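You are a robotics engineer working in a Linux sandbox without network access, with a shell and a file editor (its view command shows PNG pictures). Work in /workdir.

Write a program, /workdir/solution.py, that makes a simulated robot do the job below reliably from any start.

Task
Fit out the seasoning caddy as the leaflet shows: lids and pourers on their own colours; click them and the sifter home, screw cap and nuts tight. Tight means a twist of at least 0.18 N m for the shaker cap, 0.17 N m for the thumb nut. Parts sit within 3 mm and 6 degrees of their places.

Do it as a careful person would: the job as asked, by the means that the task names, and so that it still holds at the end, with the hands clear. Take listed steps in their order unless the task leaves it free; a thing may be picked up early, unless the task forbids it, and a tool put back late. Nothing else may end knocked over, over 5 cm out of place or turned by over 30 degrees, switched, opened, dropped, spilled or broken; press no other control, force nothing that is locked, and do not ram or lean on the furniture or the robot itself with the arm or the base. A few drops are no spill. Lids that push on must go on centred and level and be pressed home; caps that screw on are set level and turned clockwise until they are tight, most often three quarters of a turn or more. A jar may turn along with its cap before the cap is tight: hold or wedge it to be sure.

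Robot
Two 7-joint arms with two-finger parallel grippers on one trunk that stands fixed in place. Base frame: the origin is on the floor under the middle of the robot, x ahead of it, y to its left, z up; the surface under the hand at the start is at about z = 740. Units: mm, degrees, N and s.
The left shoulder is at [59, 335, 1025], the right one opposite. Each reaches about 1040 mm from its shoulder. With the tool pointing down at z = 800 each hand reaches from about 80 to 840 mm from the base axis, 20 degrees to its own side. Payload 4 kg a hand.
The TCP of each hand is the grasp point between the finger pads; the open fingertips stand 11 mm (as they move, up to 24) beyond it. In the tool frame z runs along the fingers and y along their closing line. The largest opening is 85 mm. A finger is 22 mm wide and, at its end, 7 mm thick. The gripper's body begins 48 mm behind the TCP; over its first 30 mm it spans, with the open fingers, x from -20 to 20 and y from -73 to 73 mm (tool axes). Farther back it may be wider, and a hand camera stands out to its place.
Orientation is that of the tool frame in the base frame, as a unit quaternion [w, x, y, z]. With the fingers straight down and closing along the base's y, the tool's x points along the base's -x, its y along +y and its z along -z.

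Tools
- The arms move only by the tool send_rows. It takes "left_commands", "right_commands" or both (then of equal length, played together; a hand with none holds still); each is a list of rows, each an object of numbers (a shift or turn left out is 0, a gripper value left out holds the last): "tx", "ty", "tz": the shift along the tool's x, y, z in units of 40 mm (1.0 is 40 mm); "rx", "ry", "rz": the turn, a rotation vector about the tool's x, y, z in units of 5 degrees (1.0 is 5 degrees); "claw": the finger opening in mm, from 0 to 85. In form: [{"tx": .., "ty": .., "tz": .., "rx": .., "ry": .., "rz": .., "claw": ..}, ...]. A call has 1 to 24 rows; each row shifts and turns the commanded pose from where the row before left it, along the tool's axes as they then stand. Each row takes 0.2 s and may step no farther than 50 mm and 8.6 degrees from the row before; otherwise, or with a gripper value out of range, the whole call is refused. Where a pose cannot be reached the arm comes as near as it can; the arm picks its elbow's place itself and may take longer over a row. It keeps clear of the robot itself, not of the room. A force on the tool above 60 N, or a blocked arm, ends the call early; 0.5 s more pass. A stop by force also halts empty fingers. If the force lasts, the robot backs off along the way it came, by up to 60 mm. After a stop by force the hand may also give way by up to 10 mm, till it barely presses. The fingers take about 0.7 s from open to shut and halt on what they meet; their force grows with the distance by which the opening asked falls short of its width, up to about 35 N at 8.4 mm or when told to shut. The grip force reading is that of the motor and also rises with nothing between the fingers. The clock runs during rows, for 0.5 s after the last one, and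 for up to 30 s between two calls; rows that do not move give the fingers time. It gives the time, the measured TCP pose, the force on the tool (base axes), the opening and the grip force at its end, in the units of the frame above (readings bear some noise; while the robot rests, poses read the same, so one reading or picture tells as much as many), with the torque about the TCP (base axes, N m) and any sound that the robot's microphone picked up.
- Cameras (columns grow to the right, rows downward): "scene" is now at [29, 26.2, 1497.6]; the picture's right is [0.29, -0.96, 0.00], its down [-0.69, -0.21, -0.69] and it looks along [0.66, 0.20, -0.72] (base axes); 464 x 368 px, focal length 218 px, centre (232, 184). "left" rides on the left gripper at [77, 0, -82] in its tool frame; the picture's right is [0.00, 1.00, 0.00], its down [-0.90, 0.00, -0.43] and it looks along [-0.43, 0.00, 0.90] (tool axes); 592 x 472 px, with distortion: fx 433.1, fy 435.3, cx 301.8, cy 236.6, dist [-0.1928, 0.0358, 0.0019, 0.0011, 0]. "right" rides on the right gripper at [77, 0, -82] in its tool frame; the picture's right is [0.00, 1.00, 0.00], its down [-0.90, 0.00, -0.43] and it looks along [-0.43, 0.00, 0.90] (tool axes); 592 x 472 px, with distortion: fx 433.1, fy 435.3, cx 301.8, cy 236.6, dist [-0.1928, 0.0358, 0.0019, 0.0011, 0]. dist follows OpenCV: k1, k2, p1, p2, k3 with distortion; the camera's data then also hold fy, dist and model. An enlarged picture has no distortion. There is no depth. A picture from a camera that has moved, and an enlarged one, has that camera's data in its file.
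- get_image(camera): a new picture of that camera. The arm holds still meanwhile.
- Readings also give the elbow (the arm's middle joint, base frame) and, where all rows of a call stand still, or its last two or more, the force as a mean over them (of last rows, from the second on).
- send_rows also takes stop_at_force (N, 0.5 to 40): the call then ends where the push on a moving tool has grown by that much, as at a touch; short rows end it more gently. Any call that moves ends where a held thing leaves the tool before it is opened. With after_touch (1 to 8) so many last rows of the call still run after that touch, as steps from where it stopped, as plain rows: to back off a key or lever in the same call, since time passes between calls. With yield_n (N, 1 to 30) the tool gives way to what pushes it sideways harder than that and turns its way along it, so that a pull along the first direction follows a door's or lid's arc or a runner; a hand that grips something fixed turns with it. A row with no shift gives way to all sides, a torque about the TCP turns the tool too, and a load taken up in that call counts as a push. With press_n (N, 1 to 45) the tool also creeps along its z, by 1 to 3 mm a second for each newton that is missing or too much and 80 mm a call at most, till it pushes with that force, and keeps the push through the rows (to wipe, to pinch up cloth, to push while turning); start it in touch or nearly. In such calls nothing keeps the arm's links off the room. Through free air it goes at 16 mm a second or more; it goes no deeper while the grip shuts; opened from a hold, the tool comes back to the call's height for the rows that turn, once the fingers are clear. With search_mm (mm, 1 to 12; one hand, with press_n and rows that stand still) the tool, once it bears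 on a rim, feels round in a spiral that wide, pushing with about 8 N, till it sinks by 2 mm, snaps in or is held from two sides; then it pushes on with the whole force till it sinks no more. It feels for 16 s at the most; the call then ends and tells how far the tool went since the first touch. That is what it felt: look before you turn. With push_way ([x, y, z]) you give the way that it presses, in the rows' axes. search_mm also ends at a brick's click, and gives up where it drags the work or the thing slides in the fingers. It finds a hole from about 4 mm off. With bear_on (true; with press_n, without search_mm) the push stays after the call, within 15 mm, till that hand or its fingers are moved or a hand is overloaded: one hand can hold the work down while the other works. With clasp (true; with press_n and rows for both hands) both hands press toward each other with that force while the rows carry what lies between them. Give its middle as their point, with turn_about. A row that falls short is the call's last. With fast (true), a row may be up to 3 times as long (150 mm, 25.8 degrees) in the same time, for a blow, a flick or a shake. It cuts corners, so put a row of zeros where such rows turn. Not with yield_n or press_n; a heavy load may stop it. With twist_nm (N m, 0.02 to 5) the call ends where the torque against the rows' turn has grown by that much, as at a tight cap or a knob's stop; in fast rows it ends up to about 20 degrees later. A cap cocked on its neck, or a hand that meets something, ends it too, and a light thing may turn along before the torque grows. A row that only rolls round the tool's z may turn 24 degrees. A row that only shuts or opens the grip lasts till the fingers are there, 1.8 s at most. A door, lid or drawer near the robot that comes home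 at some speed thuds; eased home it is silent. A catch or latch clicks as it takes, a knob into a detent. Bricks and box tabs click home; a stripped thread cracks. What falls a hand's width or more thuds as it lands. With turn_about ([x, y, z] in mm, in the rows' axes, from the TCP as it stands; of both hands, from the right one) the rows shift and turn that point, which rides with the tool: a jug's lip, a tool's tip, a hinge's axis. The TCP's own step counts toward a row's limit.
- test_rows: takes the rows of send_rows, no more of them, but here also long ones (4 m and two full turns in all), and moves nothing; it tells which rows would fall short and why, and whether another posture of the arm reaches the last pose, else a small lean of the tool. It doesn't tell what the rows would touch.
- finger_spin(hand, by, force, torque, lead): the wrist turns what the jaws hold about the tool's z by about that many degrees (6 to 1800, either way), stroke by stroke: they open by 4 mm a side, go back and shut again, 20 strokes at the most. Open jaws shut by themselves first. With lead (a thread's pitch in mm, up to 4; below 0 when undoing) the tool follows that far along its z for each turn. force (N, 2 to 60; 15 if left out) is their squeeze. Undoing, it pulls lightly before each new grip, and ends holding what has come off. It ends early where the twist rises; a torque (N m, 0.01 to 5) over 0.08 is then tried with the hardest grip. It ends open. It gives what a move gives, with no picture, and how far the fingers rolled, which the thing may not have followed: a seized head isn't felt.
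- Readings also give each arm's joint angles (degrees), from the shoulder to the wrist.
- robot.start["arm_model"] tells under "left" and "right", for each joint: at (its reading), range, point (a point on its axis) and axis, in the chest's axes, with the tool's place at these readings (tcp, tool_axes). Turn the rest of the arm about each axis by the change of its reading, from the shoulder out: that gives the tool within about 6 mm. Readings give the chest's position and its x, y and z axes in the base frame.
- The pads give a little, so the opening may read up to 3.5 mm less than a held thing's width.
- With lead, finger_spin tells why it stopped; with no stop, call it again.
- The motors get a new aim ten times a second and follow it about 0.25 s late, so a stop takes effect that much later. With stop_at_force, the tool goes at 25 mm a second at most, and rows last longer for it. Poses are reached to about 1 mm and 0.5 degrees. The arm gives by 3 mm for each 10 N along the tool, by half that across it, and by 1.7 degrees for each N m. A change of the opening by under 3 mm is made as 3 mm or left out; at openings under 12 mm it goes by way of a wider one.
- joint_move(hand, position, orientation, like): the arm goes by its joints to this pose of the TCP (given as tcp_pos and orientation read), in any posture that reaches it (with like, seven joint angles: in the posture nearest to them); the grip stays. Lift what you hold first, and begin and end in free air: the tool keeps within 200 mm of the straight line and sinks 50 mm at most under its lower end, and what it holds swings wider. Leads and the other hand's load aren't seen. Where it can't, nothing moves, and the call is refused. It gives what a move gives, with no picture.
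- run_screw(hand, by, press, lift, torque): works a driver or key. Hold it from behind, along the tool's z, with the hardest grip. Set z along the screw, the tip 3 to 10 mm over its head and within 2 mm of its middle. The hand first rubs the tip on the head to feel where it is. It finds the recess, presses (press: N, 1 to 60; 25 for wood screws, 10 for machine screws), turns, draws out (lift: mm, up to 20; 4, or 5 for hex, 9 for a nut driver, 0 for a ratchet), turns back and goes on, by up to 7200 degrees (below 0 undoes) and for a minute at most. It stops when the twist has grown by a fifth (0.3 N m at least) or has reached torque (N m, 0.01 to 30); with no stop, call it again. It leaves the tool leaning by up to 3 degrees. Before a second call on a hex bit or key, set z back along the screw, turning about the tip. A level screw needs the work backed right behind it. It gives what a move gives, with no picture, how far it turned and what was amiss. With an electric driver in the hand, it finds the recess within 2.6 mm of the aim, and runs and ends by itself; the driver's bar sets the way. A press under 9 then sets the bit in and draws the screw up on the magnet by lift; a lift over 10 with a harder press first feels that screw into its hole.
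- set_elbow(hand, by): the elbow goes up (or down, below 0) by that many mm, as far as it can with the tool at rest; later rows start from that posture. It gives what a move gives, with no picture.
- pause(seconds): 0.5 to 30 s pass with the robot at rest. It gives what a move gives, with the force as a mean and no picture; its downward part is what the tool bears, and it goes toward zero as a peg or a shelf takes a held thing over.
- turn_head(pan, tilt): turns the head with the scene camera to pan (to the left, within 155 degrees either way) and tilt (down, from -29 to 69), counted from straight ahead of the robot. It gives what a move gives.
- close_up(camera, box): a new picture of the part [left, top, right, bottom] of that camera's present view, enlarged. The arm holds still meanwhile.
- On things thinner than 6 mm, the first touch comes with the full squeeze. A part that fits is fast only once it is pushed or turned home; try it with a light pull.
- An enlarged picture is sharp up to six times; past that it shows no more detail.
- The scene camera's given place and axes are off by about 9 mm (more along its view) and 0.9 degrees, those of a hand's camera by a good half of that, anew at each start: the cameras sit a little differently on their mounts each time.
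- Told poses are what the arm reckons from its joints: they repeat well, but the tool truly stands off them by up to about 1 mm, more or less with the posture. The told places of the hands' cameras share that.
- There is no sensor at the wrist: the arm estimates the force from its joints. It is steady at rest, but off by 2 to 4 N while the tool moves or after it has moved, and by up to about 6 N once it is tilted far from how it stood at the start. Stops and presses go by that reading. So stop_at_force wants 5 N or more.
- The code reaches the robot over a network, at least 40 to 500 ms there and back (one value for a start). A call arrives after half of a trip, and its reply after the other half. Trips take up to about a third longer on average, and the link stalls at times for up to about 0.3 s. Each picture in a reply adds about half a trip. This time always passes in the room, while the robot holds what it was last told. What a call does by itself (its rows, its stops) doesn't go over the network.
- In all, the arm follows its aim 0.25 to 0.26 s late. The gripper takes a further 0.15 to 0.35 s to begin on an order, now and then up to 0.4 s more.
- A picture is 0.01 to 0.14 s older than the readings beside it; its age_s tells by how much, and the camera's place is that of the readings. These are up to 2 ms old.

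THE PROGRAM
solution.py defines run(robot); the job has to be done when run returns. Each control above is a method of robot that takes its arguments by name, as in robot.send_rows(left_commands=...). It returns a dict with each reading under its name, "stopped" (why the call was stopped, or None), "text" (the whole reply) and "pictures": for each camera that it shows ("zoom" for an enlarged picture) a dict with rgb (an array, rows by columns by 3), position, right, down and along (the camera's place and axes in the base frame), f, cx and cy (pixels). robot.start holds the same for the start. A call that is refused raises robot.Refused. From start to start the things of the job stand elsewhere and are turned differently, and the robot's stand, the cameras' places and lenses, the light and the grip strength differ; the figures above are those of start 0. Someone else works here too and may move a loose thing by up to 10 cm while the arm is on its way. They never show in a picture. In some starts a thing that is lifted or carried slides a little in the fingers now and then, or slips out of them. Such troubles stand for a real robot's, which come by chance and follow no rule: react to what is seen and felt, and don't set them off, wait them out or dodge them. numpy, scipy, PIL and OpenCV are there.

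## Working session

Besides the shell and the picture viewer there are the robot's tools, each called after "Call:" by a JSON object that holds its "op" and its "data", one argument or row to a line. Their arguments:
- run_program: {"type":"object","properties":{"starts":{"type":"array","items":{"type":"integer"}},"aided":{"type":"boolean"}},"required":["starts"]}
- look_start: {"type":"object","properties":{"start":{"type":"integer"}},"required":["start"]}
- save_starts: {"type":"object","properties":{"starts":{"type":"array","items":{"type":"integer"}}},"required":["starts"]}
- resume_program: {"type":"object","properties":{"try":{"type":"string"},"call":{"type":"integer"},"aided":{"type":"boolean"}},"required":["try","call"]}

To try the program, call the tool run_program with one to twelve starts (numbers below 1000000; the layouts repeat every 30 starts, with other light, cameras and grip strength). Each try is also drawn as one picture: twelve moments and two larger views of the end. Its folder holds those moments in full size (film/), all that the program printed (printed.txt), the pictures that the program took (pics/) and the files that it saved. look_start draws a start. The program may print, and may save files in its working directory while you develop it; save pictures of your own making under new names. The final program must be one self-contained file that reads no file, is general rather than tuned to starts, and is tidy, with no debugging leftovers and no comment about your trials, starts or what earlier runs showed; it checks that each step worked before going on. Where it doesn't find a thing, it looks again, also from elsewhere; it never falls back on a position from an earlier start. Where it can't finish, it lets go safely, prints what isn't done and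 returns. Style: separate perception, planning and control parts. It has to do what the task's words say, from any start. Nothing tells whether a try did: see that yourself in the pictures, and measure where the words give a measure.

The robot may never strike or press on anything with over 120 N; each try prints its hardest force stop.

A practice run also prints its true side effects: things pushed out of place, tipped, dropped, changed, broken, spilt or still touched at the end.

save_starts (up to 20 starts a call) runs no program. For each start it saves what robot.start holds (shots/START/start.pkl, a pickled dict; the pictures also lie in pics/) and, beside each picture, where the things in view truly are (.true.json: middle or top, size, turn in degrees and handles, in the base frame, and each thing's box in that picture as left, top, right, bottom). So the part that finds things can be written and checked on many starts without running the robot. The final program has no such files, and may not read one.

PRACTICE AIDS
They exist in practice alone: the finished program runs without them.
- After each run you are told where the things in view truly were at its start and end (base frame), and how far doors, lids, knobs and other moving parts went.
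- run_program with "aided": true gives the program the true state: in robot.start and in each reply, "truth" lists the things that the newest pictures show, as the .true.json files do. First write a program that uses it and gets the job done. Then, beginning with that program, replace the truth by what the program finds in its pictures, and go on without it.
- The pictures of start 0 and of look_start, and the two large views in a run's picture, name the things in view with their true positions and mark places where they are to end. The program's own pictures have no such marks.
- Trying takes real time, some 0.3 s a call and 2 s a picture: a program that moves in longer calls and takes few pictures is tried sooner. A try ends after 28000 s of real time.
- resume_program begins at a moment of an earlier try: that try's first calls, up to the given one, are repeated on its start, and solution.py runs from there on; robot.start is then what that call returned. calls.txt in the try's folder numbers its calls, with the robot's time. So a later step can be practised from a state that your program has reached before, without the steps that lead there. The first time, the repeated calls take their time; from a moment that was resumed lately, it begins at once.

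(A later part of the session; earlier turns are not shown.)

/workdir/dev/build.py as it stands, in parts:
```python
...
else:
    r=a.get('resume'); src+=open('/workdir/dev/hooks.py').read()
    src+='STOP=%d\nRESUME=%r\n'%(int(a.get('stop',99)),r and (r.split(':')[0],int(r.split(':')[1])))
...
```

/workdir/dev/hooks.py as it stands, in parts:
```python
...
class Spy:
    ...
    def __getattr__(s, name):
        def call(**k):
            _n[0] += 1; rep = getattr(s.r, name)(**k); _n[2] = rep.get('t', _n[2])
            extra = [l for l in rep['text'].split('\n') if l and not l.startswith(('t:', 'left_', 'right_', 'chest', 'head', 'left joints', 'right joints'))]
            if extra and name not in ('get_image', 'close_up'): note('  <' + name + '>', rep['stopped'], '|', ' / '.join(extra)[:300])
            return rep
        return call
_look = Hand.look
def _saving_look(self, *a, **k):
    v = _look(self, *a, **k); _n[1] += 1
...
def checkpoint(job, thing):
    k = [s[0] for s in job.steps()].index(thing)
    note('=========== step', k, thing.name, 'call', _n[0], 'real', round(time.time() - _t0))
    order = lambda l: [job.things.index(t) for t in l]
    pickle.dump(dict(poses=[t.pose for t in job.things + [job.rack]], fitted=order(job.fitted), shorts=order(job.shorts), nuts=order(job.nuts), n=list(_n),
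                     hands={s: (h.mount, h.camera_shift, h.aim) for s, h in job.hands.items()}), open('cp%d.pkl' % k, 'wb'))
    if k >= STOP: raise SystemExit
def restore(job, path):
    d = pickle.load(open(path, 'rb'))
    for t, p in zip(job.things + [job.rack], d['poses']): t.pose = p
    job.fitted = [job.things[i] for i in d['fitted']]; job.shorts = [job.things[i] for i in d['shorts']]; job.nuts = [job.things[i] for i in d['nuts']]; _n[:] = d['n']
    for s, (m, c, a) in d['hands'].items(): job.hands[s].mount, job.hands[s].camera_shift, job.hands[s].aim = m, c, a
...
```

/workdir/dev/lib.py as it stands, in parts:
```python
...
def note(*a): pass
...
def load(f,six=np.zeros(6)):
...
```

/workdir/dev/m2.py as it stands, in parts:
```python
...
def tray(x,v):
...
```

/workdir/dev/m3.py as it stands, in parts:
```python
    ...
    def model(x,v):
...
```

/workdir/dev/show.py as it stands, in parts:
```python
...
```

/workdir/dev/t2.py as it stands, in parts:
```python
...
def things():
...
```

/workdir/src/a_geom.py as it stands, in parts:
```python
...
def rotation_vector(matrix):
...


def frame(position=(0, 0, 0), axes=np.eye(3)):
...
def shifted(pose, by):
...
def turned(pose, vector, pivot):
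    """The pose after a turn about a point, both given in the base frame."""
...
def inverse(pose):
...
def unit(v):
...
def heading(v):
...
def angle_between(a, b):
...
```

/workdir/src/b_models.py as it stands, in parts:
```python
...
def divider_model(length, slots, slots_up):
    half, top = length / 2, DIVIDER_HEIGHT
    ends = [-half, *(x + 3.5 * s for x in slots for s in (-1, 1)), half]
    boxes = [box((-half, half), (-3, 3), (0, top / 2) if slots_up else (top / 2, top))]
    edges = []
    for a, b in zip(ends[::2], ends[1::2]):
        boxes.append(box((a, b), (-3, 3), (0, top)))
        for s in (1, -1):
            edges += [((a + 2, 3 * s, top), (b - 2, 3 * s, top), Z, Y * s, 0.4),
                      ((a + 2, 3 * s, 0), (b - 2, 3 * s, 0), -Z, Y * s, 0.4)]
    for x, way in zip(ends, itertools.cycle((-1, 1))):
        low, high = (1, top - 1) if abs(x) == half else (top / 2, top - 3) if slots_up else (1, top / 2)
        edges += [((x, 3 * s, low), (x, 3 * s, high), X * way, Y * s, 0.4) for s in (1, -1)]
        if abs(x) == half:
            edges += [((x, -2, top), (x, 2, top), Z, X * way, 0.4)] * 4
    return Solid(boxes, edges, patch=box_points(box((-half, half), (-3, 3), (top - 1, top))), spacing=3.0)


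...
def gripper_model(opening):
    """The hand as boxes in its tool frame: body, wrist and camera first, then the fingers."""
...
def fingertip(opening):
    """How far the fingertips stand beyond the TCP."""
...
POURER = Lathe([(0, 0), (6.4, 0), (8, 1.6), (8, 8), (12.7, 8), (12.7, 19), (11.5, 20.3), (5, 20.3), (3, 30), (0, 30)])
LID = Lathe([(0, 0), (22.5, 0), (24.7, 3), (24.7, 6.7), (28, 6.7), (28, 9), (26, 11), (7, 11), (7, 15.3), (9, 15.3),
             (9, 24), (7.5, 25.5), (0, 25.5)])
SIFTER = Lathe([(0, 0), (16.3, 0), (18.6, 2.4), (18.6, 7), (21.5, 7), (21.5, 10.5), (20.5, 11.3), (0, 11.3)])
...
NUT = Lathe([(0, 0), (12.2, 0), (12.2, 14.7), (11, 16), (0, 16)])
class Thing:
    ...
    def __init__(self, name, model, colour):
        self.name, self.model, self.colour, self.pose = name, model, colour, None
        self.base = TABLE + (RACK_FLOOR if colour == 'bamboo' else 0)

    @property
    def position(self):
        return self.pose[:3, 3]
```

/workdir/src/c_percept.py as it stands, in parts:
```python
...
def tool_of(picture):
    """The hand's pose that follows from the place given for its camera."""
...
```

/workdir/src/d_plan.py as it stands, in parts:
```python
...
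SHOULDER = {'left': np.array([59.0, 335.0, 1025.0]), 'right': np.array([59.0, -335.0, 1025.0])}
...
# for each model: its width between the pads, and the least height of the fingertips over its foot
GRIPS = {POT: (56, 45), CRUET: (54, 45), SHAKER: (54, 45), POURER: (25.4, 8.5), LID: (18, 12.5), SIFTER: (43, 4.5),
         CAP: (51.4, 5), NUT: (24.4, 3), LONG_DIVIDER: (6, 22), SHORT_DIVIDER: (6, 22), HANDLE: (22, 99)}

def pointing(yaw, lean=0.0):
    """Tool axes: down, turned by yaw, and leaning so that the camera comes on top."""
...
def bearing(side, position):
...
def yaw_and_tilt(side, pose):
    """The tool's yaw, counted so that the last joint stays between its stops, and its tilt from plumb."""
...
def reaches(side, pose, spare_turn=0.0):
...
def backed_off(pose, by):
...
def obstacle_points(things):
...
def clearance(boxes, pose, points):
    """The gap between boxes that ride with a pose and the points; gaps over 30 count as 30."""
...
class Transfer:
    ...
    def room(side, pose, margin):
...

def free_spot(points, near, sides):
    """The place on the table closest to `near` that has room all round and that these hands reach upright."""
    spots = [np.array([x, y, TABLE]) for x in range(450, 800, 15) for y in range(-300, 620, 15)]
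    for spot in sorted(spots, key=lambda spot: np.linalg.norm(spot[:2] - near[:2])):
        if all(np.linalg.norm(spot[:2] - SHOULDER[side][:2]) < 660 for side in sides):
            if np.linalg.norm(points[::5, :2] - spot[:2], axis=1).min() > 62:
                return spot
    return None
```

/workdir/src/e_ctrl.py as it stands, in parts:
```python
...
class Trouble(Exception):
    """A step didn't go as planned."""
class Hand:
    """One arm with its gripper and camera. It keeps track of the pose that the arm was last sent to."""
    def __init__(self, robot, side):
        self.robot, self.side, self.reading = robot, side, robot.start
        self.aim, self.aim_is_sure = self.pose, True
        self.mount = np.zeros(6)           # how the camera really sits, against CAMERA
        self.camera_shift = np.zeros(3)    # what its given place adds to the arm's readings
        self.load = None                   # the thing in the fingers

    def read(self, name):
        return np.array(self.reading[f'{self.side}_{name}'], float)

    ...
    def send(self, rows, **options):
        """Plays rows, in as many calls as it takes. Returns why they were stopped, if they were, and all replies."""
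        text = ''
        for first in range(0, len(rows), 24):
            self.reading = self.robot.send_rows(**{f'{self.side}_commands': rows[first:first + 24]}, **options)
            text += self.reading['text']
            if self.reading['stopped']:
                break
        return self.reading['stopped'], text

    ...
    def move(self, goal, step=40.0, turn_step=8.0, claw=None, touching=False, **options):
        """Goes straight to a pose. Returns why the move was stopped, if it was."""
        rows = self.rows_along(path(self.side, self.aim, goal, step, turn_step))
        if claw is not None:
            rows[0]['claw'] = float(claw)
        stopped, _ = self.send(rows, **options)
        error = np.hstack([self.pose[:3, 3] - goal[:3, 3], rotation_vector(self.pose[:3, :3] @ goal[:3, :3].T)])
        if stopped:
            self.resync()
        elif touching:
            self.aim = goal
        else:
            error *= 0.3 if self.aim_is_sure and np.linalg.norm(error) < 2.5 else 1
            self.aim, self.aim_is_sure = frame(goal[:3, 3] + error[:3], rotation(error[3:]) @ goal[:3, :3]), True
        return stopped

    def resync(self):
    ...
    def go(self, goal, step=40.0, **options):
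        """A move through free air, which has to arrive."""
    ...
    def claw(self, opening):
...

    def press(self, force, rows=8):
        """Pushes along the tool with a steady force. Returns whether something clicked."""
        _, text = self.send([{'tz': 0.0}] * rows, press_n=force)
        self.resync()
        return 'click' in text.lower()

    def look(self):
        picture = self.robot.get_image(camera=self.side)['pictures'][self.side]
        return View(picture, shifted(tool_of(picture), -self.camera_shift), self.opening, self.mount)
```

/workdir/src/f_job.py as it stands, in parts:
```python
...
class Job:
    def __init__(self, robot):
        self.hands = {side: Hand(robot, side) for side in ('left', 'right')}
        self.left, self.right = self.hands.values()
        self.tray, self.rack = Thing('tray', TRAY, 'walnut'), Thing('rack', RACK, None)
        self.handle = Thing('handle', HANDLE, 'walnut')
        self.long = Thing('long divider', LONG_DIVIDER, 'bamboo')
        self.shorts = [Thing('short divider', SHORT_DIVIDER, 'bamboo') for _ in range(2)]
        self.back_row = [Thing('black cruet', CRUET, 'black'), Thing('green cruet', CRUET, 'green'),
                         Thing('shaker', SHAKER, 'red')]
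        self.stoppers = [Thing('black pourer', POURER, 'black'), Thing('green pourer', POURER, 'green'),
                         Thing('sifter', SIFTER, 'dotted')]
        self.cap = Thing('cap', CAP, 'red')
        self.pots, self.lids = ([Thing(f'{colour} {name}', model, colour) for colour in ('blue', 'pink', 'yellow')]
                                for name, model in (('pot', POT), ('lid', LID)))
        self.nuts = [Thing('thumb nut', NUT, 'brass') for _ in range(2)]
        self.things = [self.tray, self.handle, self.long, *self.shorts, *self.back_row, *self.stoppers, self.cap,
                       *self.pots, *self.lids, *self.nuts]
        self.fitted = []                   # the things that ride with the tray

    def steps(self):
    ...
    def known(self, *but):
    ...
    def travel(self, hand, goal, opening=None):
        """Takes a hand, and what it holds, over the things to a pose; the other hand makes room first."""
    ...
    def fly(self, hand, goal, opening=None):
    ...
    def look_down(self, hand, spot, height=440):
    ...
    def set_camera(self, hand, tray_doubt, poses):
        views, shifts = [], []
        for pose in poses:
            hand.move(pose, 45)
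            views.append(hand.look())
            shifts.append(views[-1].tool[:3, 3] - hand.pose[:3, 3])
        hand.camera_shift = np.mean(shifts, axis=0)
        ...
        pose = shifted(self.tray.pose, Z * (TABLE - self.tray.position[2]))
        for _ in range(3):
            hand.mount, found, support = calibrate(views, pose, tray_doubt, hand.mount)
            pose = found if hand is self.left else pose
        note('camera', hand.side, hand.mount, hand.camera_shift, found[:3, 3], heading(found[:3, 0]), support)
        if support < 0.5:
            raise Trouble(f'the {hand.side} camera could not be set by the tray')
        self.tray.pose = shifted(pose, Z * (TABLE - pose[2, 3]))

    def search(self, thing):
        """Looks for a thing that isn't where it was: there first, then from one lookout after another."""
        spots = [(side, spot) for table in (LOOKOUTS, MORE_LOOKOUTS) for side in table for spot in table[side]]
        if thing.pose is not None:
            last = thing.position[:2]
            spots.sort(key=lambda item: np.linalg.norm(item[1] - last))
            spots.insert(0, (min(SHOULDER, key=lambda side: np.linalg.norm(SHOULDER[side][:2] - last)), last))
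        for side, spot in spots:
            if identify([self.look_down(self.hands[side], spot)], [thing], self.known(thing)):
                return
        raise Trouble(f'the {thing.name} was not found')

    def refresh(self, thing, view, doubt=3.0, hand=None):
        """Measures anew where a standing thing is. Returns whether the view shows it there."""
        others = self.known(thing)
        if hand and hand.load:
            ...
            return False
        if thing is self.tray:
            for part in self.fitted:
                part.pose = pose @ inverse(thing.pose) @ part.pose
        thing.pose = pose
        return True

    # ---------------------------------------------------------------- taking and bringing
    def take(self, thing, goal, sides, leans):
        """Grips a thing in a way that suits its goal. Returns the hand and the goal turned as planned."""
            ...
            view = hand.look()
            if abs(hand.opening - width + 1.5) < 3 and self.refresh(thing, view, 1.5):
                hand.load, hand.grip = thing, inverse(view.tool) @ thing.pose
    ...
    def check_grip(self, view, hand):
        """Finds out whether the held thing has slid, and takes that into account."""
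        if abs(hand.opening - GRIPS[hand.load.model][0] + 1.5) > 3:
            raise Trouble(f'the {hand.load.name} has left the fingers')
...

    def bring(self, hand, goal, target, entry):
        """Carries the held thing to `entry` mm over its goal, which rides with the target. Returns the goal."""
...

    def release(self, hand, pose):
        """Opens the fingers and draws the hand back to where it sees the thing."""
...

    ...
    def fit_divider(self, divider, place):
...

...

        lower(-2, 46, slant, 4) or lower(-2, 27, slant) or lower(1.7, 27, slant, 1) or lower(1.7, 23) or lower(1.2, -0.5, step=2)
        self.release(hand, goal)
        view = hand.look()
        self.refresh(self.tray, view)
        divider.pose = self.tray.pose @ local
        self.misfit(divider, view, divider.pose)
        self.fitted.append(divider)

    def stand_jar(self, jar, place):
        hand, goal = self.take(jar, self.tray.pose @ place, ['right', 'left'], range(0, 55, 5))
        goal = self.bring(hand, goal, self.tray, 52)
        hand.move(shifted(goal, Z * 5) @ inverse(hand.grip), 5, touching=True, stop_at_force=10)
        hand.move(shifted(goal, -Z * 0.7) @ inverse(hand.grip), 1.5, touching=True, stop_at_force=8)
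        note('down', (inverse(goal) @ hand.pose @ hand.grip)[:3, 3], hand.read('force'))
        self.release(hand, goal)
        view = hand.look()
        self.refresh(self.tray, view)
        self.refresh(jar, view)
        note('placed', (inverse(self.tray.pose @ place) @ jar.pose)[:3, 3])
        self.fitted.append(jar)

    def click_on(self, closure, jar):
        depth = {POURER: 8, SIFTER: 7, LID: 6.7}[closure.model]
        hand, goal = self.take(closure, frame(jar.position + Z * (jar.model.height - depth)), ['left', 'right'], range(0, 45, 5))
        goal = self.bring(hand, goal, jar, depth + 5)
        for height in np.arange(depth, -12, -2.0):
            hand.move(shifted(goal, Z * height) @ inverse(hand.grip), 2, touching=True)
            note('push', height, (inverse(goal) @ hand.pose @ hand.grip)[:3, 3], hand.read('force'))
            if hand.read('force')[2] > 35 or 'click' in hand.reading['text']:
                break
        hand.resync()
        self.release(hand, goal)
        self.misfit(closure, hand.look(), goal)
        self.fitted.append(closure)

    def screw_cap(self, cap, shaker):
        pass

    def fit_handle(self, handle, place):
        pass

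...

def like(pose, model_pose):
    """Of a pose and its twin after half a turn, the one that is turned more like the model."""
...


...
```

```bash
cd /workdir; cat > dev/x2.py <<'EOF'
def plan_hold(jar, points):
    best, best_worth = None, 0
    for way, lean in itertools.product(range(0, 100, 5), (70, 75, 80)):
        axes = pointing(way + 180, lean)
        pose = frame(jar.position + Z * 57 - axes[:, 2] * 9, axes)
        if reaches('right', pose) and reaches('right', backed_off(pose, 70)):
            gaps = [clearance(gripper_model(66), backed_off(pose, back), points) for back in (0, 20, 40, 70)]
            note(way, lean, np.array(gaps))
            worth = min(*gaps, 8) + lean / 10
            if worth > best_worth: best, best_worth = pose, worth
    return best
def exp(self, robot):
    cap, shaker = self.cap, self.back_row[2]; _n[0] = 357
    hand = self.left; hand.resync(); right = self.right; right.resync()
    shaker.pose = frame((650, 149, 746)); cap.pose = frame((650, 149, 746 + 69.8))
    self.refresh(shaker, hand.look())
    def st(tag): note(tag, hand.pose[:3, 3] - at[:3, 3], yaw_and_tilt(hand.side, hand.pose)[0], hand.read('force'), hand.read('moment'))
    def tr():
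        r = robot.get_image(camera='left'); t = r.get('truth'); t = t.get('things', t) if isinstance(t, dict) else t
        return [(x['name'][-3:], x.get('centre'), x.get('yaw')) for x in t if 'shaker' in x['name']], yaw_and_tilt('left', tool_of(r['pictures']['left']))[0] - yaw_and_tilt('left', hand.aim)[0]
    hold = plan_hold(shaker, obstacle_points(self.known(shaker, cap)))
    way = heading(hold[:3, 2]); note('hold', way, angle_between(hold[:3, 2], -Z))
    at = frame(shaker.position + Z * (69.8 + 11 + fingertip(51.4)), pointing(way + 230))
    hand.go(backed_off(hand.aim, 60)); hand.go(backed_off(at, 150))
    self.fly(right, backed_off(hold, 70), 66)
    before = shaker.position; self.refresh(shaker, right.look()); hold = shifted(hold, shaker.position - before)
    right.go(backed_off(hold, 30), 10); note(right.move(hold, 5, stop_at_force=10)); right.claw(0); note('right grip', right.opening, right.read('force'), right.read('moment')); right.look()
    hand.go(backed_off(at, 40), 20); note(hand.move(at, 5, stop_at_force=10)); hand.claw(0); st('gripped'); hand.look(); robot.get_image(camera='scene')
    note('MARK call', _n[0]); pickle.dump((at, hold, hand.aim), open('mark.pkl', 'wb'))
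    def twist():
        r = hand.reading
        F, M, p = (np.array(r['right_' + k], float) for k in ('force', 'moment', 'tcp_pos'))
        return (M + np.cross((p - shaker.position) / 1000, F))[2], F
    note(twist())
    for stroke in range(2):
        for k in range(10):
            s = hand.move(turned(shifted(hand.aim, -Z * 0.083), -Z * 10, hand.aim[:3, 3]), 2, 8, touching=True)
            note(stroke, k, s, *twist(), hand.read('moment')[2], *tr())
            if abs(twist()[0]) > 0.9 or s: return
        hand.claw(60); note('open', *twist()); hand.go(turned(hand.aim, Z * 100, hand.aim[:3, 3])); hand.claw(0); note('shut', *twist())
EXPERIMENT = exp
EOF
python3 dev/build.py resume=011_start1:9 exp=dev/x2.py
```

```text
(no output)
```

Call:
{"op": "resume_program", "data": {
  "try": "013_start1",
  "call": 357,
  "aided": true
}}

```text
start 1: the program ran to its end; ended at 567 s after 62 calls; force stops 0; side effects: shaker is still touched; shaker cap is still touched; picture: runs/015_start1/film.png
truly, at the start (base frame, mm): caddy tray middle [605.0, 224.0, 764.0], turned -87.0 degrees; long divider middle [609.0, 454.0, 767.0], turned 6.0 degrees; short divider middle [605.0, 496.0, 767.0], turned 6.0 degrees; short divider middle [600.0, 538.0, 767.0], turned 6.0 degrees; salt pot middle [671.0, -210.0, 772.0], turned -89.0 degrees; sugar pot middle [677.0, -32.0, 772.0], turned -86.0 degrees; pepper pot middle [689.0, -115.0, 772.0], turned -81.0 degrees; soy cruet middle [789.0, -134.0, 785.0], turned -116.0 degrees; vinegar cruet middle [767.0, -37.0, 785.0], turned -86.0 degrees; chilli shaker middle [773.0, -253.0, 780.0], turned -84.0 degrees; carrying handle middle [793.0, 184.0, 801.0], turned -84.0 degrees; pot lid middle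 [607.0, -109.0, 753.0], turned -85.0 degrees; pot lid middle [588.0, -223.0, 753.0], turned -90.0 degrees; pot lid middle [589.0, -11.0, 753.0], turned -105.0 degrees; pourer middle [448.0, 60.0, 755.0], turned -99.0 degrees; pourer middle [523.0, 0.0, 755.0], turned -71.0 degrees
truly, at the end (base frame, mm): caddy tray middle [612.0, 220.0, 764.0], turned -86.0 degrees; long divider middle [613.0, 220.0, 767.0], turned -86.0 degrees; short divider middle [610.0, 256.0, 767.0], turned 5.0 degrees; short divider middle [616.0, 184.0, 767.0], turned 4.0 degrees; sugar pot middle [677.0, -32.0, 772.0], turned -86.0 degrees; soy cruet middle [646.0, 296.0, 791.0], turned -125.0 degrees; vinegar cruet middle [651.0, 222.0, 791.0], turned -95.0 degrees; chilli shaker middle [650.0, 153.0, 786.0], turned -98.0 degrees; carrying handle middle [793.0, 184.0, 801.0], turned -84.0 degrees; pot lid middle [588.0, -223.0, 753.0], turned -90.0 degrees; pot lid middle [589.0, -11.0, 753.0], turned -105.0 degrees; pourer middle [651.0, 222.0, 843.0], turned -40.0 degrees; shaker cap middle [650.0, 153.0, 825.0], turned -171.0 degrees; leaflet middle [988.0, 119.0, 873.0], turned -97.0 degrees; slotted stand middle [605.0, 496.0, 748.0], turned -84.0 degrees
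```

```bash
cd /workdir; grep -v '^\[358 p71 505s\] [0-9]* 7[05] ' runs/015_start1/log.txt | cut -c1-230
```

```text
[358 p71 377s] refresh shaker [-0.35 -0.83  0.  ] 0.00 0.76
[358 p71 377s] 0 70 [-2.13  4.11 15.08 25.67]
[358 p71 377s] 0 75 [-2.13  4.18 12.53 20.31]
[358 p71 377s] 0 80 [-6.66  4.28  8.74 14.09]
[358 p71 377s] 5 70 [-0.82  6.48 15.42 25.66]
[358 p71 377s] 5 75 [-0.53  6.54 12.52 20.28]
[358 p71 377s] 5 80 [-1.73  5.27  8.75 14.87]
[358 p71 377s] 10 70 [ 0.82  8.62 15.4  25.67]
[358 p71 377s] 10 75 [ 0.82  7.34 12.5  20.29]
[358 p71 377s] 10 80 [ 0.88  5.27  8.74 14.87]
[358 p71 377s] 15 70 [ 1.42  8.57 15.44 26.52]
[358 p71 377s] 15 75 [ 1.57  7.33 12.54 21.38]
[358 p71 377s] 15 80 [ 1.82  5.27  8.74 16.33]
[358 p71 377s] 20 70 [ 1.75  8.56 15.7  28.67]
[358 p71 377s] 20 75 [ 2.03  7.34 12.85 24.1 ]
[358 p71 377s] 20 80 [ 1.8   5.27  8.75 19.78]
[358 p71 377s] 25 70 [ 1.74  8.75 16.11 28.86]
[358 p71 377s] 25 75 [ 2.17  7.47 13.33 24.24]
[358 p71 377s] 25 80 [ 1.8   5.27  9.81 19.94]
[358 p71 377s] 30 70 [ 1.74  8.59 16.58 26.98]
[358 p71 377s] 30 75 [ 2.2   7.44 13.89 21.82]
[358 p71 377s] 30 80 [ 1.86  5.83 11.19 16.86]
[358 p71 377s] 35 70 [ 1.73  8.61 17.02 26.74]
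[358 p71 377s] 35 75 [ 2.17  7.34 14.4  21.36]
[358 p71 377s] 35 80 [ 2.32  6.15 11.8  15.82]
[358 p71 377s] 40 70 [ 1.78  8.56 17.36 27.67]
[358 p71 377s] 40 75 [ 2.25  7.34 14.8  22.09]
[358 p71 377s] 40 80 [ 2.7   6.23  9.75 16.25]
[358 p71 377s] 45 70 [ 2.1   8.59 17.57 28.79]
[358 p71 377s] 45 75 [ 2.22  7.32 15.05 22.93]
[358 p71 377s] 45 80 [ 2.79  6.16  8.83 16.82]
[358 p71 377s] 50 70 [ 3.86  8.58 17.6  30.  ]
[358 p71 377s] 50 75 [ 3.57  7.38 15.1  24.23]
[358 p71 377s] 50 80 [ 3.24  6.15  8.74 18.09]
[358 p71 377s] 55 70 [ 2.72  8.56 17.43 30.  ]
[358 p71 377s] 55 75 [ 3.21  7.35 14.9  27.09]
[358 p71 377s] 55 80 [ 3.59  6.16  9.7  21.46]
[358 p71 377s] 60 70 [ 1.81  8.56 17.11 30.  ]
[358 p71 377s] 60 75 [ 2.23  7.34 14.54 25.29]
[358 p71 377s] 60 80 [ 2.93  6.16 12.08 20.59]
[358 p71 377s] 65 70 [ 1.85  8.56 16.69 28.28]
[358 p71 377s] 65 75 [ 2.17  7.35 14.05 18.16]
[358 p71 377s] 65 80 [ 2.87  6.15 11.51  8.99]
[358 p71 377s] 70 70 [ 1.77  8.57 16.23 26.33]
[358 p71 377s] 70 75 [ 2.18  7.33 13.5  15.29]
[358 p71 377s] 70 80 [2.01 6.17 8.54 3.66]
[358 p71 377s] 75 70 [ 1.77  8.57 14.04 18.11]
[358 p71 377s] 75 75 [-2.34  3.62  4.98  5.56]
[358 p71 377s] 75 80 [-2.34  2.28  4.66  3.27]
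[358 p71 377s] 80 70 [ 1.73  8.59 10.36 17.52]
[358 p71 377s] 80 75 [-4.25 -1.48 -1.48  2.81]
[358 p71 377s] 80 80 [-16.29 -10.12 -10.12  -9.29]
[358 p71 377s] 85 70 [ 1.96  8.7   9.94 17.53]
[358 p71 377s] 85 75 [-4.26 -2.26 -2.26  2.81]
[358 p71 377s] 85 80 [-16.93 -14.02 -14.02 -10.26]
[358 p71 377s] 90 70 [ 2.3   8.65 10.91 17.5 ]
[358 p71 377s] 90 75 [-4.07 -1.73 -1.73  2.93]
[358 p71 377s] 90 80 [-16.8  -14.58 -14.58 -10.15]
[358 p71 377s] 95 70 [ 1.99  8.58 11.49 17.5 ]
[358 p71 377s] 95 75 [-4.22 -1.29 -1.29  2.82]
[358 p71 377s] 95 80 [-16.92 -14.36 -14.36 -10.28]
[358 p71 377s] hold 55.00 80.00
[364 p72 521s] refresh shaker [2.79 5.75 0.  ] 0.00 0.51
[366 p72 524s] None
[367 p72 526s] right grip 53.40 [-0.5 -1.8  3.5] [ 0.    0.03 -0.02]
[370 p73 530s] None
[371 p73 532s] gripped [1.05 1.13 1.19] 284.95 [ 2.2 -0.3  1.7] [ 0.08  0.   -0.08]
[373 p74 532s] MARK call 373
[373 p74 532s] (np.float64(-0.0421175363186496), array([-1.3, -1.1,  4.7]))
[375 p74 533s] 0 0 None 0.01 [-1.8 -2.3  4.9] -0.35 [('ker', [650.0, 153.0, 786.0], -98.0), ('cap', [650.0, 153.0, 827.0], 9.0)] -0.06
[377 p74 534s] 0 1 None -0.11 [-2.5 -2.2  4.5] 0.01 [('ker', [650.0, 153.0, 786.0], -98.0), ('cap', [650.0, 153.0, 826.0], -1.0)] -0.16
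[379 p74 535s] 0 2 None -0.08 [-1.8 -2.1  4.1] -0.01 [('ker', [650.0, 153.0, 786.0], -98.0), ('cap', [650.0, 153.0, 826.0], -11.0)] -0.09
[381 p74 536s] 0 3 None -0.12 [-1.5 -1.8  3.8] -0.02 [('ker', [651.0, 152.0, 786.0], -98.0), ('cap', [651.0, 152.0, 826.0], -22.0)] -0.24
[383 p74 538s] 0 4 None -0.14 [-1.3 -2.1  4.4] 0.09 [('ker', [651.0, 152.0, 786.0], -98.0), ('cap', [651.0, 152.0, 826.0], -31.0)] 0.05
[385 p74 539s] 0 5 None 0.01 [ 0.4 -2.2  3.8] -0.15 [('ker', [651.0, 152.0, 786.0], -98.0), ('cap', [652.0, 152.0, 826.0], -41.0)] -0.22
[387 p74 540s] 0 6 None -0.06 [ 1.  -2.7  4.6] -0.02 [('ker', [652.0, 151.0, 786.0], -98.0), ('cap', [652.0, 151.0, 826.0], -51.0)] -0.23
[389 p74 541s] 0 7 None -0.08 [ 0.5 -2.9  4.5] 0.11 [('ker', [652.0, 151.0, 786.0], -98.0), ('cap', [652.0, 151.0, 826.0], -61.0)] -0.16
[391 p74 542s] 0 8 None -0.12 [ 0.1 -3.4  5.7] -0.01 [('ker', [652.0, 151.0, 786.0], -98.0), ('cap', [652.0, 151.0, 826.0], -71.0)] -0.04
[393 p74 543s] 0 9 None -0.18 [ 0.9 -3.4  3.6] 0.01 [('ker', [652.0, 151.0, 786.0], -98.0), ('cap', [652.0, 150.0, 826.0], -81.0)] -0.24
[394 p74 544s] open -0.03 [ 0.3 -2.4  3.1]
[396 p74 549s] shut -0.01 [-1.3 -3.   3.7]
[398 p74 550s] 1 0 None -0.14 [-1.7 -2.2  4.4] 0.02 [('ker', [650.0, 152.0, 786.0], -98.0), ('cap', [650.0, 152.0, 826.0], -91.0)] 0.05
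[400 p74 551s] 1 1 None -0.11 [-1.6 -2.4  4.9] -0.22 [('ker', [650.0, 152.0, 786.0], -98.0), ('cap', [650.0, 152.0, 826.0], -101.0)] -0.24
[402 p74 552s] 1 2 None -0.11 [-1.5 -2.7  4.8] 0.06 [('ker', [650.0, 152.0, 786.0], -98.0), ('cap', [650.0, 152.0, 826.0], -111.0)] -0.34
[404 p74 554s] 1 3 None -0.11 [-1.  -2.7  3.9] -0.17 [('ker', [651.0, 152.0, 786.0], -98.0), ('cap', [651.0, 152.0, 825.0], -121.0)] -0.12
[406 p74 555s] 1 4 None -0.07 [-0.7 -3.2  4.2] 0.08 [('ker', [651.0, 152.0, 786.0], -98.0), ('cap', [651.0, 152.0, 825.0], -131.0)] -0.32
[408 p74 556s] 1 5 None -0.17 [ 0.3 -2.1  4.2] 0.03 [('ker', [652.0, 151.0, 786.0], -98.0), ('cap', [652.0, 151.0, 825.0], -141.0)] -0.23
[410 p74 557s] 1 6 None -0.22 [ 0.4 -2.3  4.6] 0.06 [('ker', [652.0, 151.0, 786.0], -98.0), ('cap', [652.0, 151.0, 825.0], -151.0)] 0.10
[412 p74 558s] 1 7 None -0.38 [ 0.4 -2.3  4.6] 0.21 [('ker', [652.0, 151.0, 786.0], -98.0), ('cap', [652.0, 151.0, 825.0], -160.0)] 0.35
[414 p74 559s] 1 8 None -0.43 [ 0.8 -2.5  4.7] 0.31 [('ker', [652.0, 151.0, 786.0], -98.0), ('cap', [652.0, 151.0, 825.0], -170.0)] 0.49
[416 p74 560s] 1 9 None -0.74 [ 1.  -2.3  4.7] 0.54 [('ker', [653.0, 150.0, 786.0], -99.0), ('cap', [653.0, 150.0, 825.0], -173.0)] 1.13
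[417 p74 562s] open -0.00 [ 0.4 -1.2  3.3]
[419 p74 566s] shut 0.08 [-0.8 -2.   3.8]
[419 p74 566s] END real 136
```

```bash
cd /workdir; ls runs/015_start1/pics | grep scene; ls runs/015_start1/film; python3 dev/show.py 015_start1 scale=0.8 72 73 74; python3 -c "
import cv2,numpy as np,glob
a=cv2.imread('tmp/a.png'); fs=sorted(glob.glob('runs/015_start1/film/*'))[-3:]
b=np.hstack([cv2.resize(cv2.imread(f),(a.shape[1]//3,a.shape[0])) for f in fs]); cv2.imwrite('tmp/a.png',np.vstack([a,b]))"
```

```text
422_scene.json
422_scene.png
00_505s.png
01_505s.png
02_532s.png
03_532s.png
04_532s.png
05_532s.png
06_532s.png
07_560s.png
08_560s.png
09_560s.png
10_567s.png
11_567s.png
```

View /workdir/tmp/a.png

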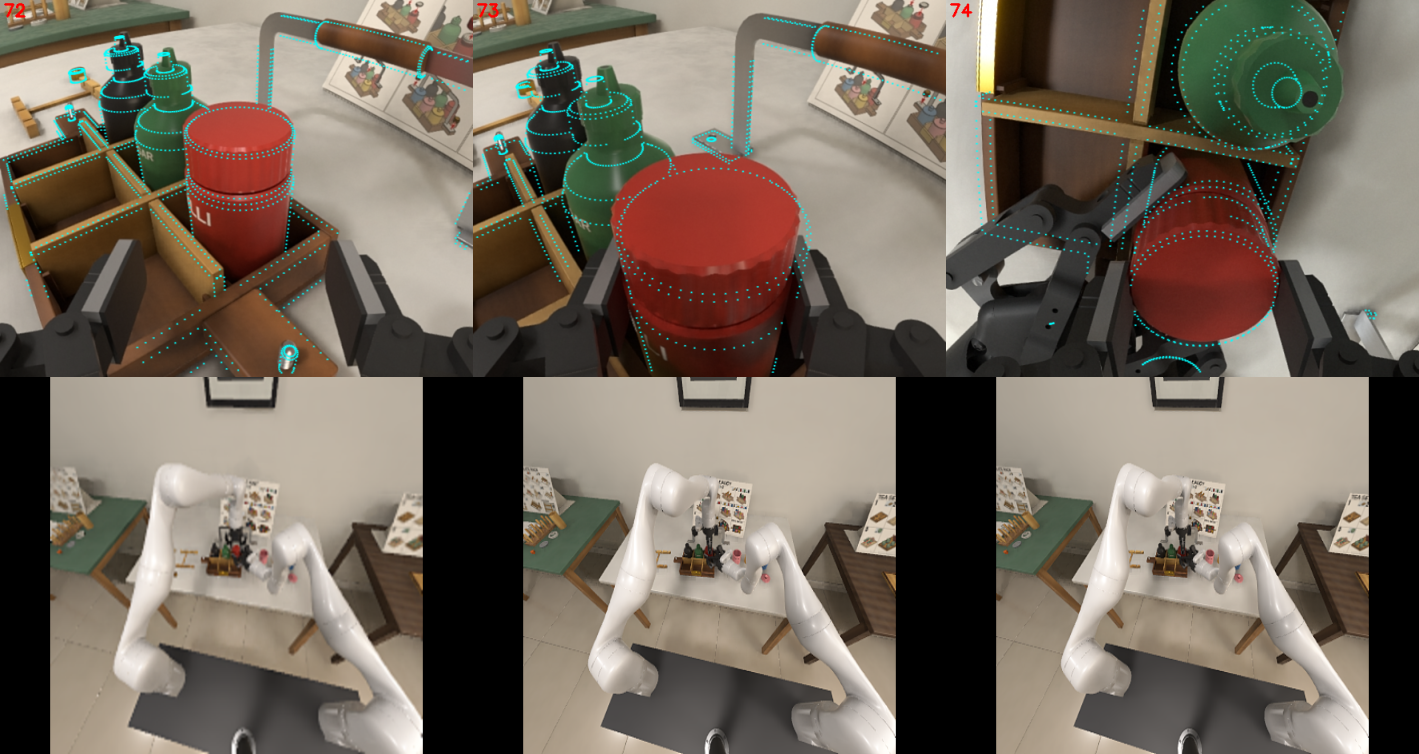

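```bash
cd /workdir; mkdir -p old; cp -r src old/src_a; python3 - <<'EOF'
import re
def sub(path, a, b, n=1):
    s = open(path).read(); assert s.count(a) >= 1, (path, a); open(path, 'w').write(s.replace(a, b) if n == 0 else s.replace(a, b, n))
sub('src/b_models.py', '''        self.name, self.model, self.colour, self.pose = name, model, colour, None
''', '''        self.name, self.model, self.colour, self.pose = name, model, colour, None
        self.riders, self.is_fitted = [], False
''')
sub('src/b_models.py', '''        return self.pose[:3, 3]
''', '''        return self.pose[:3, 3]

    def move_to(self, pose):
        for rider in self.riders:
            rider.move_to(pose @ inverse(self.pose) @ rider.pose)
        self.pose = pose

    def mount(self, thing, pose):
        """Notes that a thing has been fitted at that pose and from now on rides with this one."""
        thing.pose, thing.is_fitted = pose, True
        self.riders.append(thing)
''')
sub('src/b_models.py', '''        if abs(x) == half:
            edges += [((x, -2, top), (x, 2, top), Z, X * way, 0.4)] * 4
''', '''        if abs(x) == half:
            edges += [((x, -2, top), (x, 2, top), Z, X * way, 0.4)] * 4
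''')
sub('src/d_plan.py', 'SIFTER: (43, 4.5)', 'SIFTER: (43, 6)')
sub('src/d_plan.py', 'CAP: (51.4, 5), NUT: (24.4, 3)', 'CAP: (51.4, 9), NUT: (24.4, 5)')
sub('src/d_plan.py', '''def free_spot(''', '''def plan_hold(jar, points):
    """The right hand's pose for holding a jar from the side, under its cap and over the dividers."""
    def worth(pose):
        poses = [backed_off(pose, back) for back in (0, 20, 45, 70)]
        if not all(reaches('right', at) for at in poses):
            return -99
        gaps = [clearance(gripper_model(66), at, points) for at in poses]
        return min(gaps) + 0.1 * min(gaps[2:]) + angle_between(-Z, pose[:3, 2]) / 10

    ways = [pointing(yaw, lean) for yaw in range(190, 280, 5) for lean in (70, 75, 80)]
    best = max((frame(jar.position + Z * 60 - axes[:, 2] * 9, axes) for axes in ways), key=worth)
    return best if worth(best) > 7 else None


def plan_upright(model, spot, opening, points):
    """The left hand's upright pose at a spot that has the most room."""
    poses = [frame(spot, pointing(bearing('left', spot) + turn)) for turn in range(90, 271, 10)]
    return max(poses, key=lambda pose: min(clearance(gripper_model(opening), pose, points), 10)
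               - abs(yaw_and_tilt('left', pose)[0] - bearing('left', spot) - 180) / 100)


def free_spot(''')
sub('src/d_plan.py', 'def plan_upright(model, spot,', 'def plan_upright(spot,')
s = open('src/e_ctrl.py').read()
a = s.index('    def press(self'); b = s.index('    def look(self')
s = s[:a] + '''    def pressing(self, touch, depth):
        """The pose to aim at for a push straight down: under load the arm gives way outward, too."""
        inward = unit((SHOULDER[self.side] - touch[:3, 3]) * (1, 1, 0))
        return shifted(touch, depth * (0.27 * inward - Z))

    def twist_about(self, point, reading):
        """The torque on this hand about the plumb line through a point, in N m."""
        force, moment, tcp = (np.array(reading[f'{self.side}_{name}'], float) for name in ('force', 'moment', 'tcp_pos'))
        return float((moment + np.cross(tcp - point, force) / 1000)[2])

''' + s[b:]
s = s.replace('''        """Plays rows, in as many calls as it takes. Returns why they were stopped, if they were, and all replies."""
        text = ''
''', '''        """Plays rows, in as many calls as it takes. Returns why they were stopped, if they were."""
''').replace("            text += self.reading['text']\n", "            self.heard += ' '.join(row for row in self.reading['text'].splitlines() if row.startswith('heard'))\n")
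s = s.replace("return self.reading['stopped'], text", "return self.reading['stopped']").replace("stopped, _ = self.send(", "stopped = self.send(")
s = s.replace("        self.load = None                   # the thing in the fingers\n", "        self.load = None                   # the thing in the fingers\n        self.grip = self.grip_as_seen = None   # its pose in the tool frame: best known, and as the camera sees it\n        self.heard = ''\n")
open('src/e_ctrl.py', 'w').write(s)

s = open('src/f_job.py').read()
s = s.replace("        self.fitted = []                   # the things that ride with the tray\n", "")
s = s.replace('''        if thing is self.tray:
            for part in self.fitted:
                part.pose = pose @ inverse(thing.pose) @ part.pose
        thing.pose = pose
        return True
''', '''        thing.move_to(pose)
        return True

    def check_tray(self):
        if not self.refresh(self.tray, self.look_down(self.left, self.tray.position, 320), 4.0):
            self.search(self.tray)
''')
s = s.replace("abs(hand.opening - width + 1.5) < 3 and", "abs(hand.opening - width + 0.5) < 3 and").replace("GRIPS[hand.load.model][0] + 1.5) > 3", "GRIPS[hand.load.model][0] + 0.5) > 3")
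a = s.index("        for _ in range(3):\n            view = hand.look()\n            self.check_grip"); b = s.index("    def release(")
s = s[:a] + '''        for _ in range(3):
            view = hand.look()
            self.check_grip(view, hand)
            miss = inverse(over) @ view.tool @ hand.grip
            note('miss', miss[:3, 3], rotation_vector(miss[:3, :3]))
            if np.linalg.norm(miss[:2, 3]) < 0.9 and np.linalg.norm(rotation_vector(miss[:3, :3])) < 0.8:
                break
            hand.go(shifted(over, Z * 4) @ inverse(hand.grip), 4)
            hand.go(over @ inverse(hand.grip), 2)
        return goal

    def lower(self, hand, goal, slack=3.0):
        """Lowers the held thing till it rests, no more than `slack` over its goal. Returns its pose."""
        for height, step in ((5, 5), (-1.5, 1.5)):
            if hand.move(shifted(goal, Z * height) @ inverse(hand.grip), step, touching=True, stop_at_force=10):
                break
        height = (hand.pose @ hand.grip)[2, 3] - goal[2, 3]
        note('down', (inverse(goal) @ hand.pose @ hand.grip)[:3, 3], hand.read('force'))
        if height > slack:
            raise Trouble(f'the {hand.load.name} did not go down')
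        return shifted(goal, Z * height)

''' + s[b:]
a = s.index("        lower(-2, 46, slant, 4)"); b = s.index("def like(")
s = s[:a] + '''        lower(-2, 46, slant, 4) or lower(-2, 27, slant) or lower(1.7, 27, slant, 1) or lower(1.7, 23) or lower(1.2, -0.5, step=2)
        self.release(hand, goal)
        self.tray.mount(divider, goal)
        self.check_tray()

    def stand_jar(self, jar, place):
        hand, goal = self.take(jar, self.tray.pose @ place, ['right', 'left'], range(0, 55, 5))
        goal = self.bring(hand, goal, self.tray, 52)
        self.lower(hand, goal)
        self.release(hand, goal)
        view = hand.look()
        self.refresh(self.tray, view)
        self.refresh(jar, view)
        note('placed', (inverse(self.tray.pose @ place) @ jar.pose)[:3, 3])
        self.tray.mount(jar, jar.pose)

    def set_on(self, closure, jar, height, entry):
        """Lays a closure loosely on its jar, where it rests at about that height."""
        hand, goal = self.take(closure, frame(jar.position + Z * height), ['left', 'right'], range(0, 45, 5))
        rest = self.lower(hand, self.bring(hand, goal, jar, entry))
        self.release(hand, rest)
        jar.mount(closure, rest)

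    def click_on(self, closure, jar):
        depth, top, opening = {POURER: (8, 20.3, 13), SIFTER: (7, 11.3, 13), LID: (6.7, 25.5, 0)}[closure.model]
        if not closure.is_fitted:
            self.set_on(closure, jar, jar.model.height - depth + 1.5, depth + 4)
        hand, seat = self.left, jar.model.height - depth
        touch = plan_upright(jar.position + Z * (seat + top + 1.5 + fingertip(opening)), opening, obstacle_points(self.known(closure, jar)))
        self.travel(hand, backed_off(touch, 50), 60)
        before = closure.position
        self.refresh(closure, hand.look(), 1.5)
        touch = shifted(touch, closure.position - before)
        hand.claw(opening)
        hand.go(backed_off(touch, 5), 10)
        hand.heard = ''
        for depth in range(4, 30, 4):
            hand.move(hand.pressing(touch, depth), 2, touching=True)
            note('press', depth, hand.pose[:3, 3] - touch[:3, 3], hand.read('force'))
            if 'snap' in hand.heard or hand.read('force')[2] > 34:
                break
        hand.move(touch, 3, touching=True)
        hand.go(backed_off(touch, 25), 10)
        hand.claw(60)
        closure.pose = frame(jar.position + Z * seat)
        note('heard', hand.heard)
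        if not hand.heard.endswith('snap'):
            raise Trouble(f'the {closure.name} did not click home')

    def screw_cap(self, cap, shaker):
        if not cap.is_fitted:
            self.set_on(cap, shaker, 74.5, 15)
            self.run_down(cap)
        self.tighten(cap, shaker)

    def run_down(self, cap):
        """Spins the cap down its thread; a light push keeps the jar from turning along."""
        hand, yaw = self.left, bearing('left', cap.position) + 300
        for _ in range(3):
            grip = frame(cap.position + Z * (10 + fingertip(51.4)), pointing(yaw))
            self.travel(hand, backed_off(grip, 30), 64)
            hand.go(grip, 8)
            hand.claw(0)
            start = hand.pose[2, 3]
            hand.move(hand.pressing(grip, 9), 3, touching=True)
            end = shifted(turned(grip, -Z * 250, grip[:3, 3]), -Z * 250 / 360 * 3)
            hand.move(hand.pressing(end, 9), 3, 20, touching=True)
            note('spun', hand.pose[:3, 3] - grip[:3, 3], hand.read('force'))
            hand.move(end, 3, touching=True)
            hand.claw(64)
            cap.pose = shifted(cap.pose, Z * (hand.pose[2, 3] - start))
            hand.go(backed_off(end, 30), 10)

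    def tighten(self, cap, shaker):
        """The right hand holds the jar and feels the twist while the left one turns the cap."""
        left, right = self.left, self.right
        self.refresh(cap, self.look_down(left, cap.position, 260), 2.0)
        shaker.pose = frame((*cap.position[:2], shaker.position[2]))
        hold = plan_hold(shaker, obstacle_points(self.known(shaker, cap)))
        if hold is None:
            raise Trouble('there is no way to hold the shaker')
        grip = frame(shaker.position + Z * (81 + fingertip(51.4)), pointing(heading(hold[:3, 2]) + 220))
        note('hold', yaw_and_tilt('right', hold))
        self.fly(left, backed_off(grip, 170), 64)
        self.fly(right, backed_off(hold, 70), 66)
        right.go(backed_off(hold, 30), 10)
        right.go(hold, 5, stop_at_force=10)
        right.claw(0)
        left.go(backed_off(grip, 30), 20)
        twist = 0.0
        for stroke in range(8):
            left.go(grip, 5, stop_at_force=10)
            free = right.twist_about(shaker.position, left.reading)
            left.claw(0)
            for angle in range(5, 81, 5):
                left.move(shifted(turned(grip, -Z * angle, grip[:3, 3]), -Z * angle / 120), touching=True)
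                twist = free - right.twist_about(shaker.position, left.reading)
                note('twist', angle, twist)
                if twist > 0.38:
                    break
            left.claw(64)
            note('released', free - right.twist_about(shaker.position, left.reading))
            if twist > 0.38:
                break
        left.go(backed_off(left.aim, 170), 20)
        right.claw(66)
        right.go(backed_off(hold, 70), 10)
        cap.pose = frame(shaker.position + Z * 68.5)
        if twist < 0.3:
            raise Trouble('the cap did not get tight')

    def fit_handle(self, handle, place):
        pass

    def screw_nut(self, nut, side):
        pass


''' + s[b:]
open('src/f_job.py', 'w').write(s)

s = open('dev/hooks.py').read()
s = s.replace("fitted=order(job.fitted), ", "riders=[order(t.riders) for t in job.things], ")
s = s.replace("    job.fitted = [job.things[i] for i in d['fitted']]; ", """    if 'fitted' in d:
        for i in d['fitted']: job.tray.mount(job.things[i], job.things[i].pose)
    else:
        for t, r in zip(job.things, d['riders']):
            for i in r: t.mount(job.things[i], job.things[i].pose)
    """)
s = s.replace("_look = Hand.look\n", """TRUTH = [None]
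def truth_of(*names):
    t = TRUTH[0]
    if t is None: return ''
    t = t.get('things', t) if isinstance(t, dict) else t
    return [(x['name'], x.get('centre'), x.get('yaw'), x.get('tilt')) for x in t if any(n in x['name'] for n in names)]
_look = Hand.look
""").replace("            extra = [", "            if name == 'get_image': TRUTH[0] = rep.get('truth')\n            extra = [")
open('dev/hooks.py', 'w').write(s)
EOF
python3 dev/build.py resume=010_start1:6 stop=16
```

```text
(no output)
```

Call:
{"op": "resume_program", "data": {
  "try": "010_start1",
  "call": 172
}}

```text
start 1: the program ran to its end; ended at 630 s after 239 calls; force stops 0; side effects: none; picture: runs/016_start1/film.png
truly, at the start (base frame, mm): caddy tray middle [605.0, 224.0, 764.0], turned -87.0 degrees; long divider middle [609.0, 454.0, 767.0], turned 6.0 degrees; short divider middle [605.0, 496.0, 767.0], turned 6.0 degrees; short divider middle [600.0, 538.0, 767.0], turned 6.0 degrees; salt pot middle [671.0, -210.0, 772.0], turned -89.0 degrees; sugar pot middle [677.0, -32.0, 772.0], turned -86.0 degrees; pepper pot middle [689.0, -115.0, 772.0], turned -81.0 degrees; soy cruet middle [789.0, -134.0, 785.0], turned -116.0 degrees; vinegar cruet middle [767.0, -37.0, 785.0], turned -86.0 degrees; chilli shaker middle [773.0, -253.0, 780.0], turned -84.0 degrees; carrying handle middle [793.0, 184.0, 801.0], turned -84.0 degrees; pot lid middle [607.0, -109.0, 753.0], turned -85.0 degrees; pot lid middle [588.0, -223.0, 753.0], turned -90.0 degrees; pot lid middle [589.0, -11.0, 753.0], turned -105.0 degrees; pourer middle [448.0, 60.0, 755.0], turned -99.0 degrees; pourer middle [523.0, 0.0, 755.0], turned -71.0 degrees
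truly, at the end (base frame, mm): caddy tray middle [609.0, 220.0, 764.0], turned -87.0 degrees; long divider middle [610.0, 220.0, 767.0], turned -86.0 degrees; short divider middle [608.0, 256.0, 767.0], turned 4.0 degrees; short divider middle [613.0, 184.0, 767.0], turned 3.0 degrees; salt pot middle [570.0, 290.0, 778.0], turned -90.0 degrees; sugar pot middle [574.0, 218.0, 778.0], turned -96.0 degrees; pepper pot middle [578.0, 146.0, 778.0], turned -51.0 degrees; soy cruet middle [642.0, 294.0, 791.0], turned -126.0 degrees; vinegar cruet middle [646.0, 222.0, 791.0], turned -96.0 degrees; chilli shaker middle [648.0, 151.0, 786.0], turned -104.0 degrees; carrying handle middle [793.0, 184.0, 801.0], turned -84.0 degrees; pot lid middle [570.0, 290.0, 818.0], turned -45.0 degrees; pot lid middle [588.0, -223.0, 753.0], turned -90.0 degrees; pot lid middle [589.0, -11.0, 753.0], turned -105.0 degrees; pourer middle [642.0, 294.0, 843.0], turned -59.0 degrees; pourer middle [646.0, 222.0, 843.0], turned -40.0 degrees
6, in run
    checkpoint(job, thing); (job.carry_out(thing, step, where) if hasattr(job, 'carry_out') else step(thing, where))
                                                                                                 ~~~~^^^^^^^^^^^^^^
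  File "solution.py", line 1238, in click_on
    raise Trouble(f'the {closure.name} did not click home')
<run_path>.Trouble: the blue lid did not click home
```

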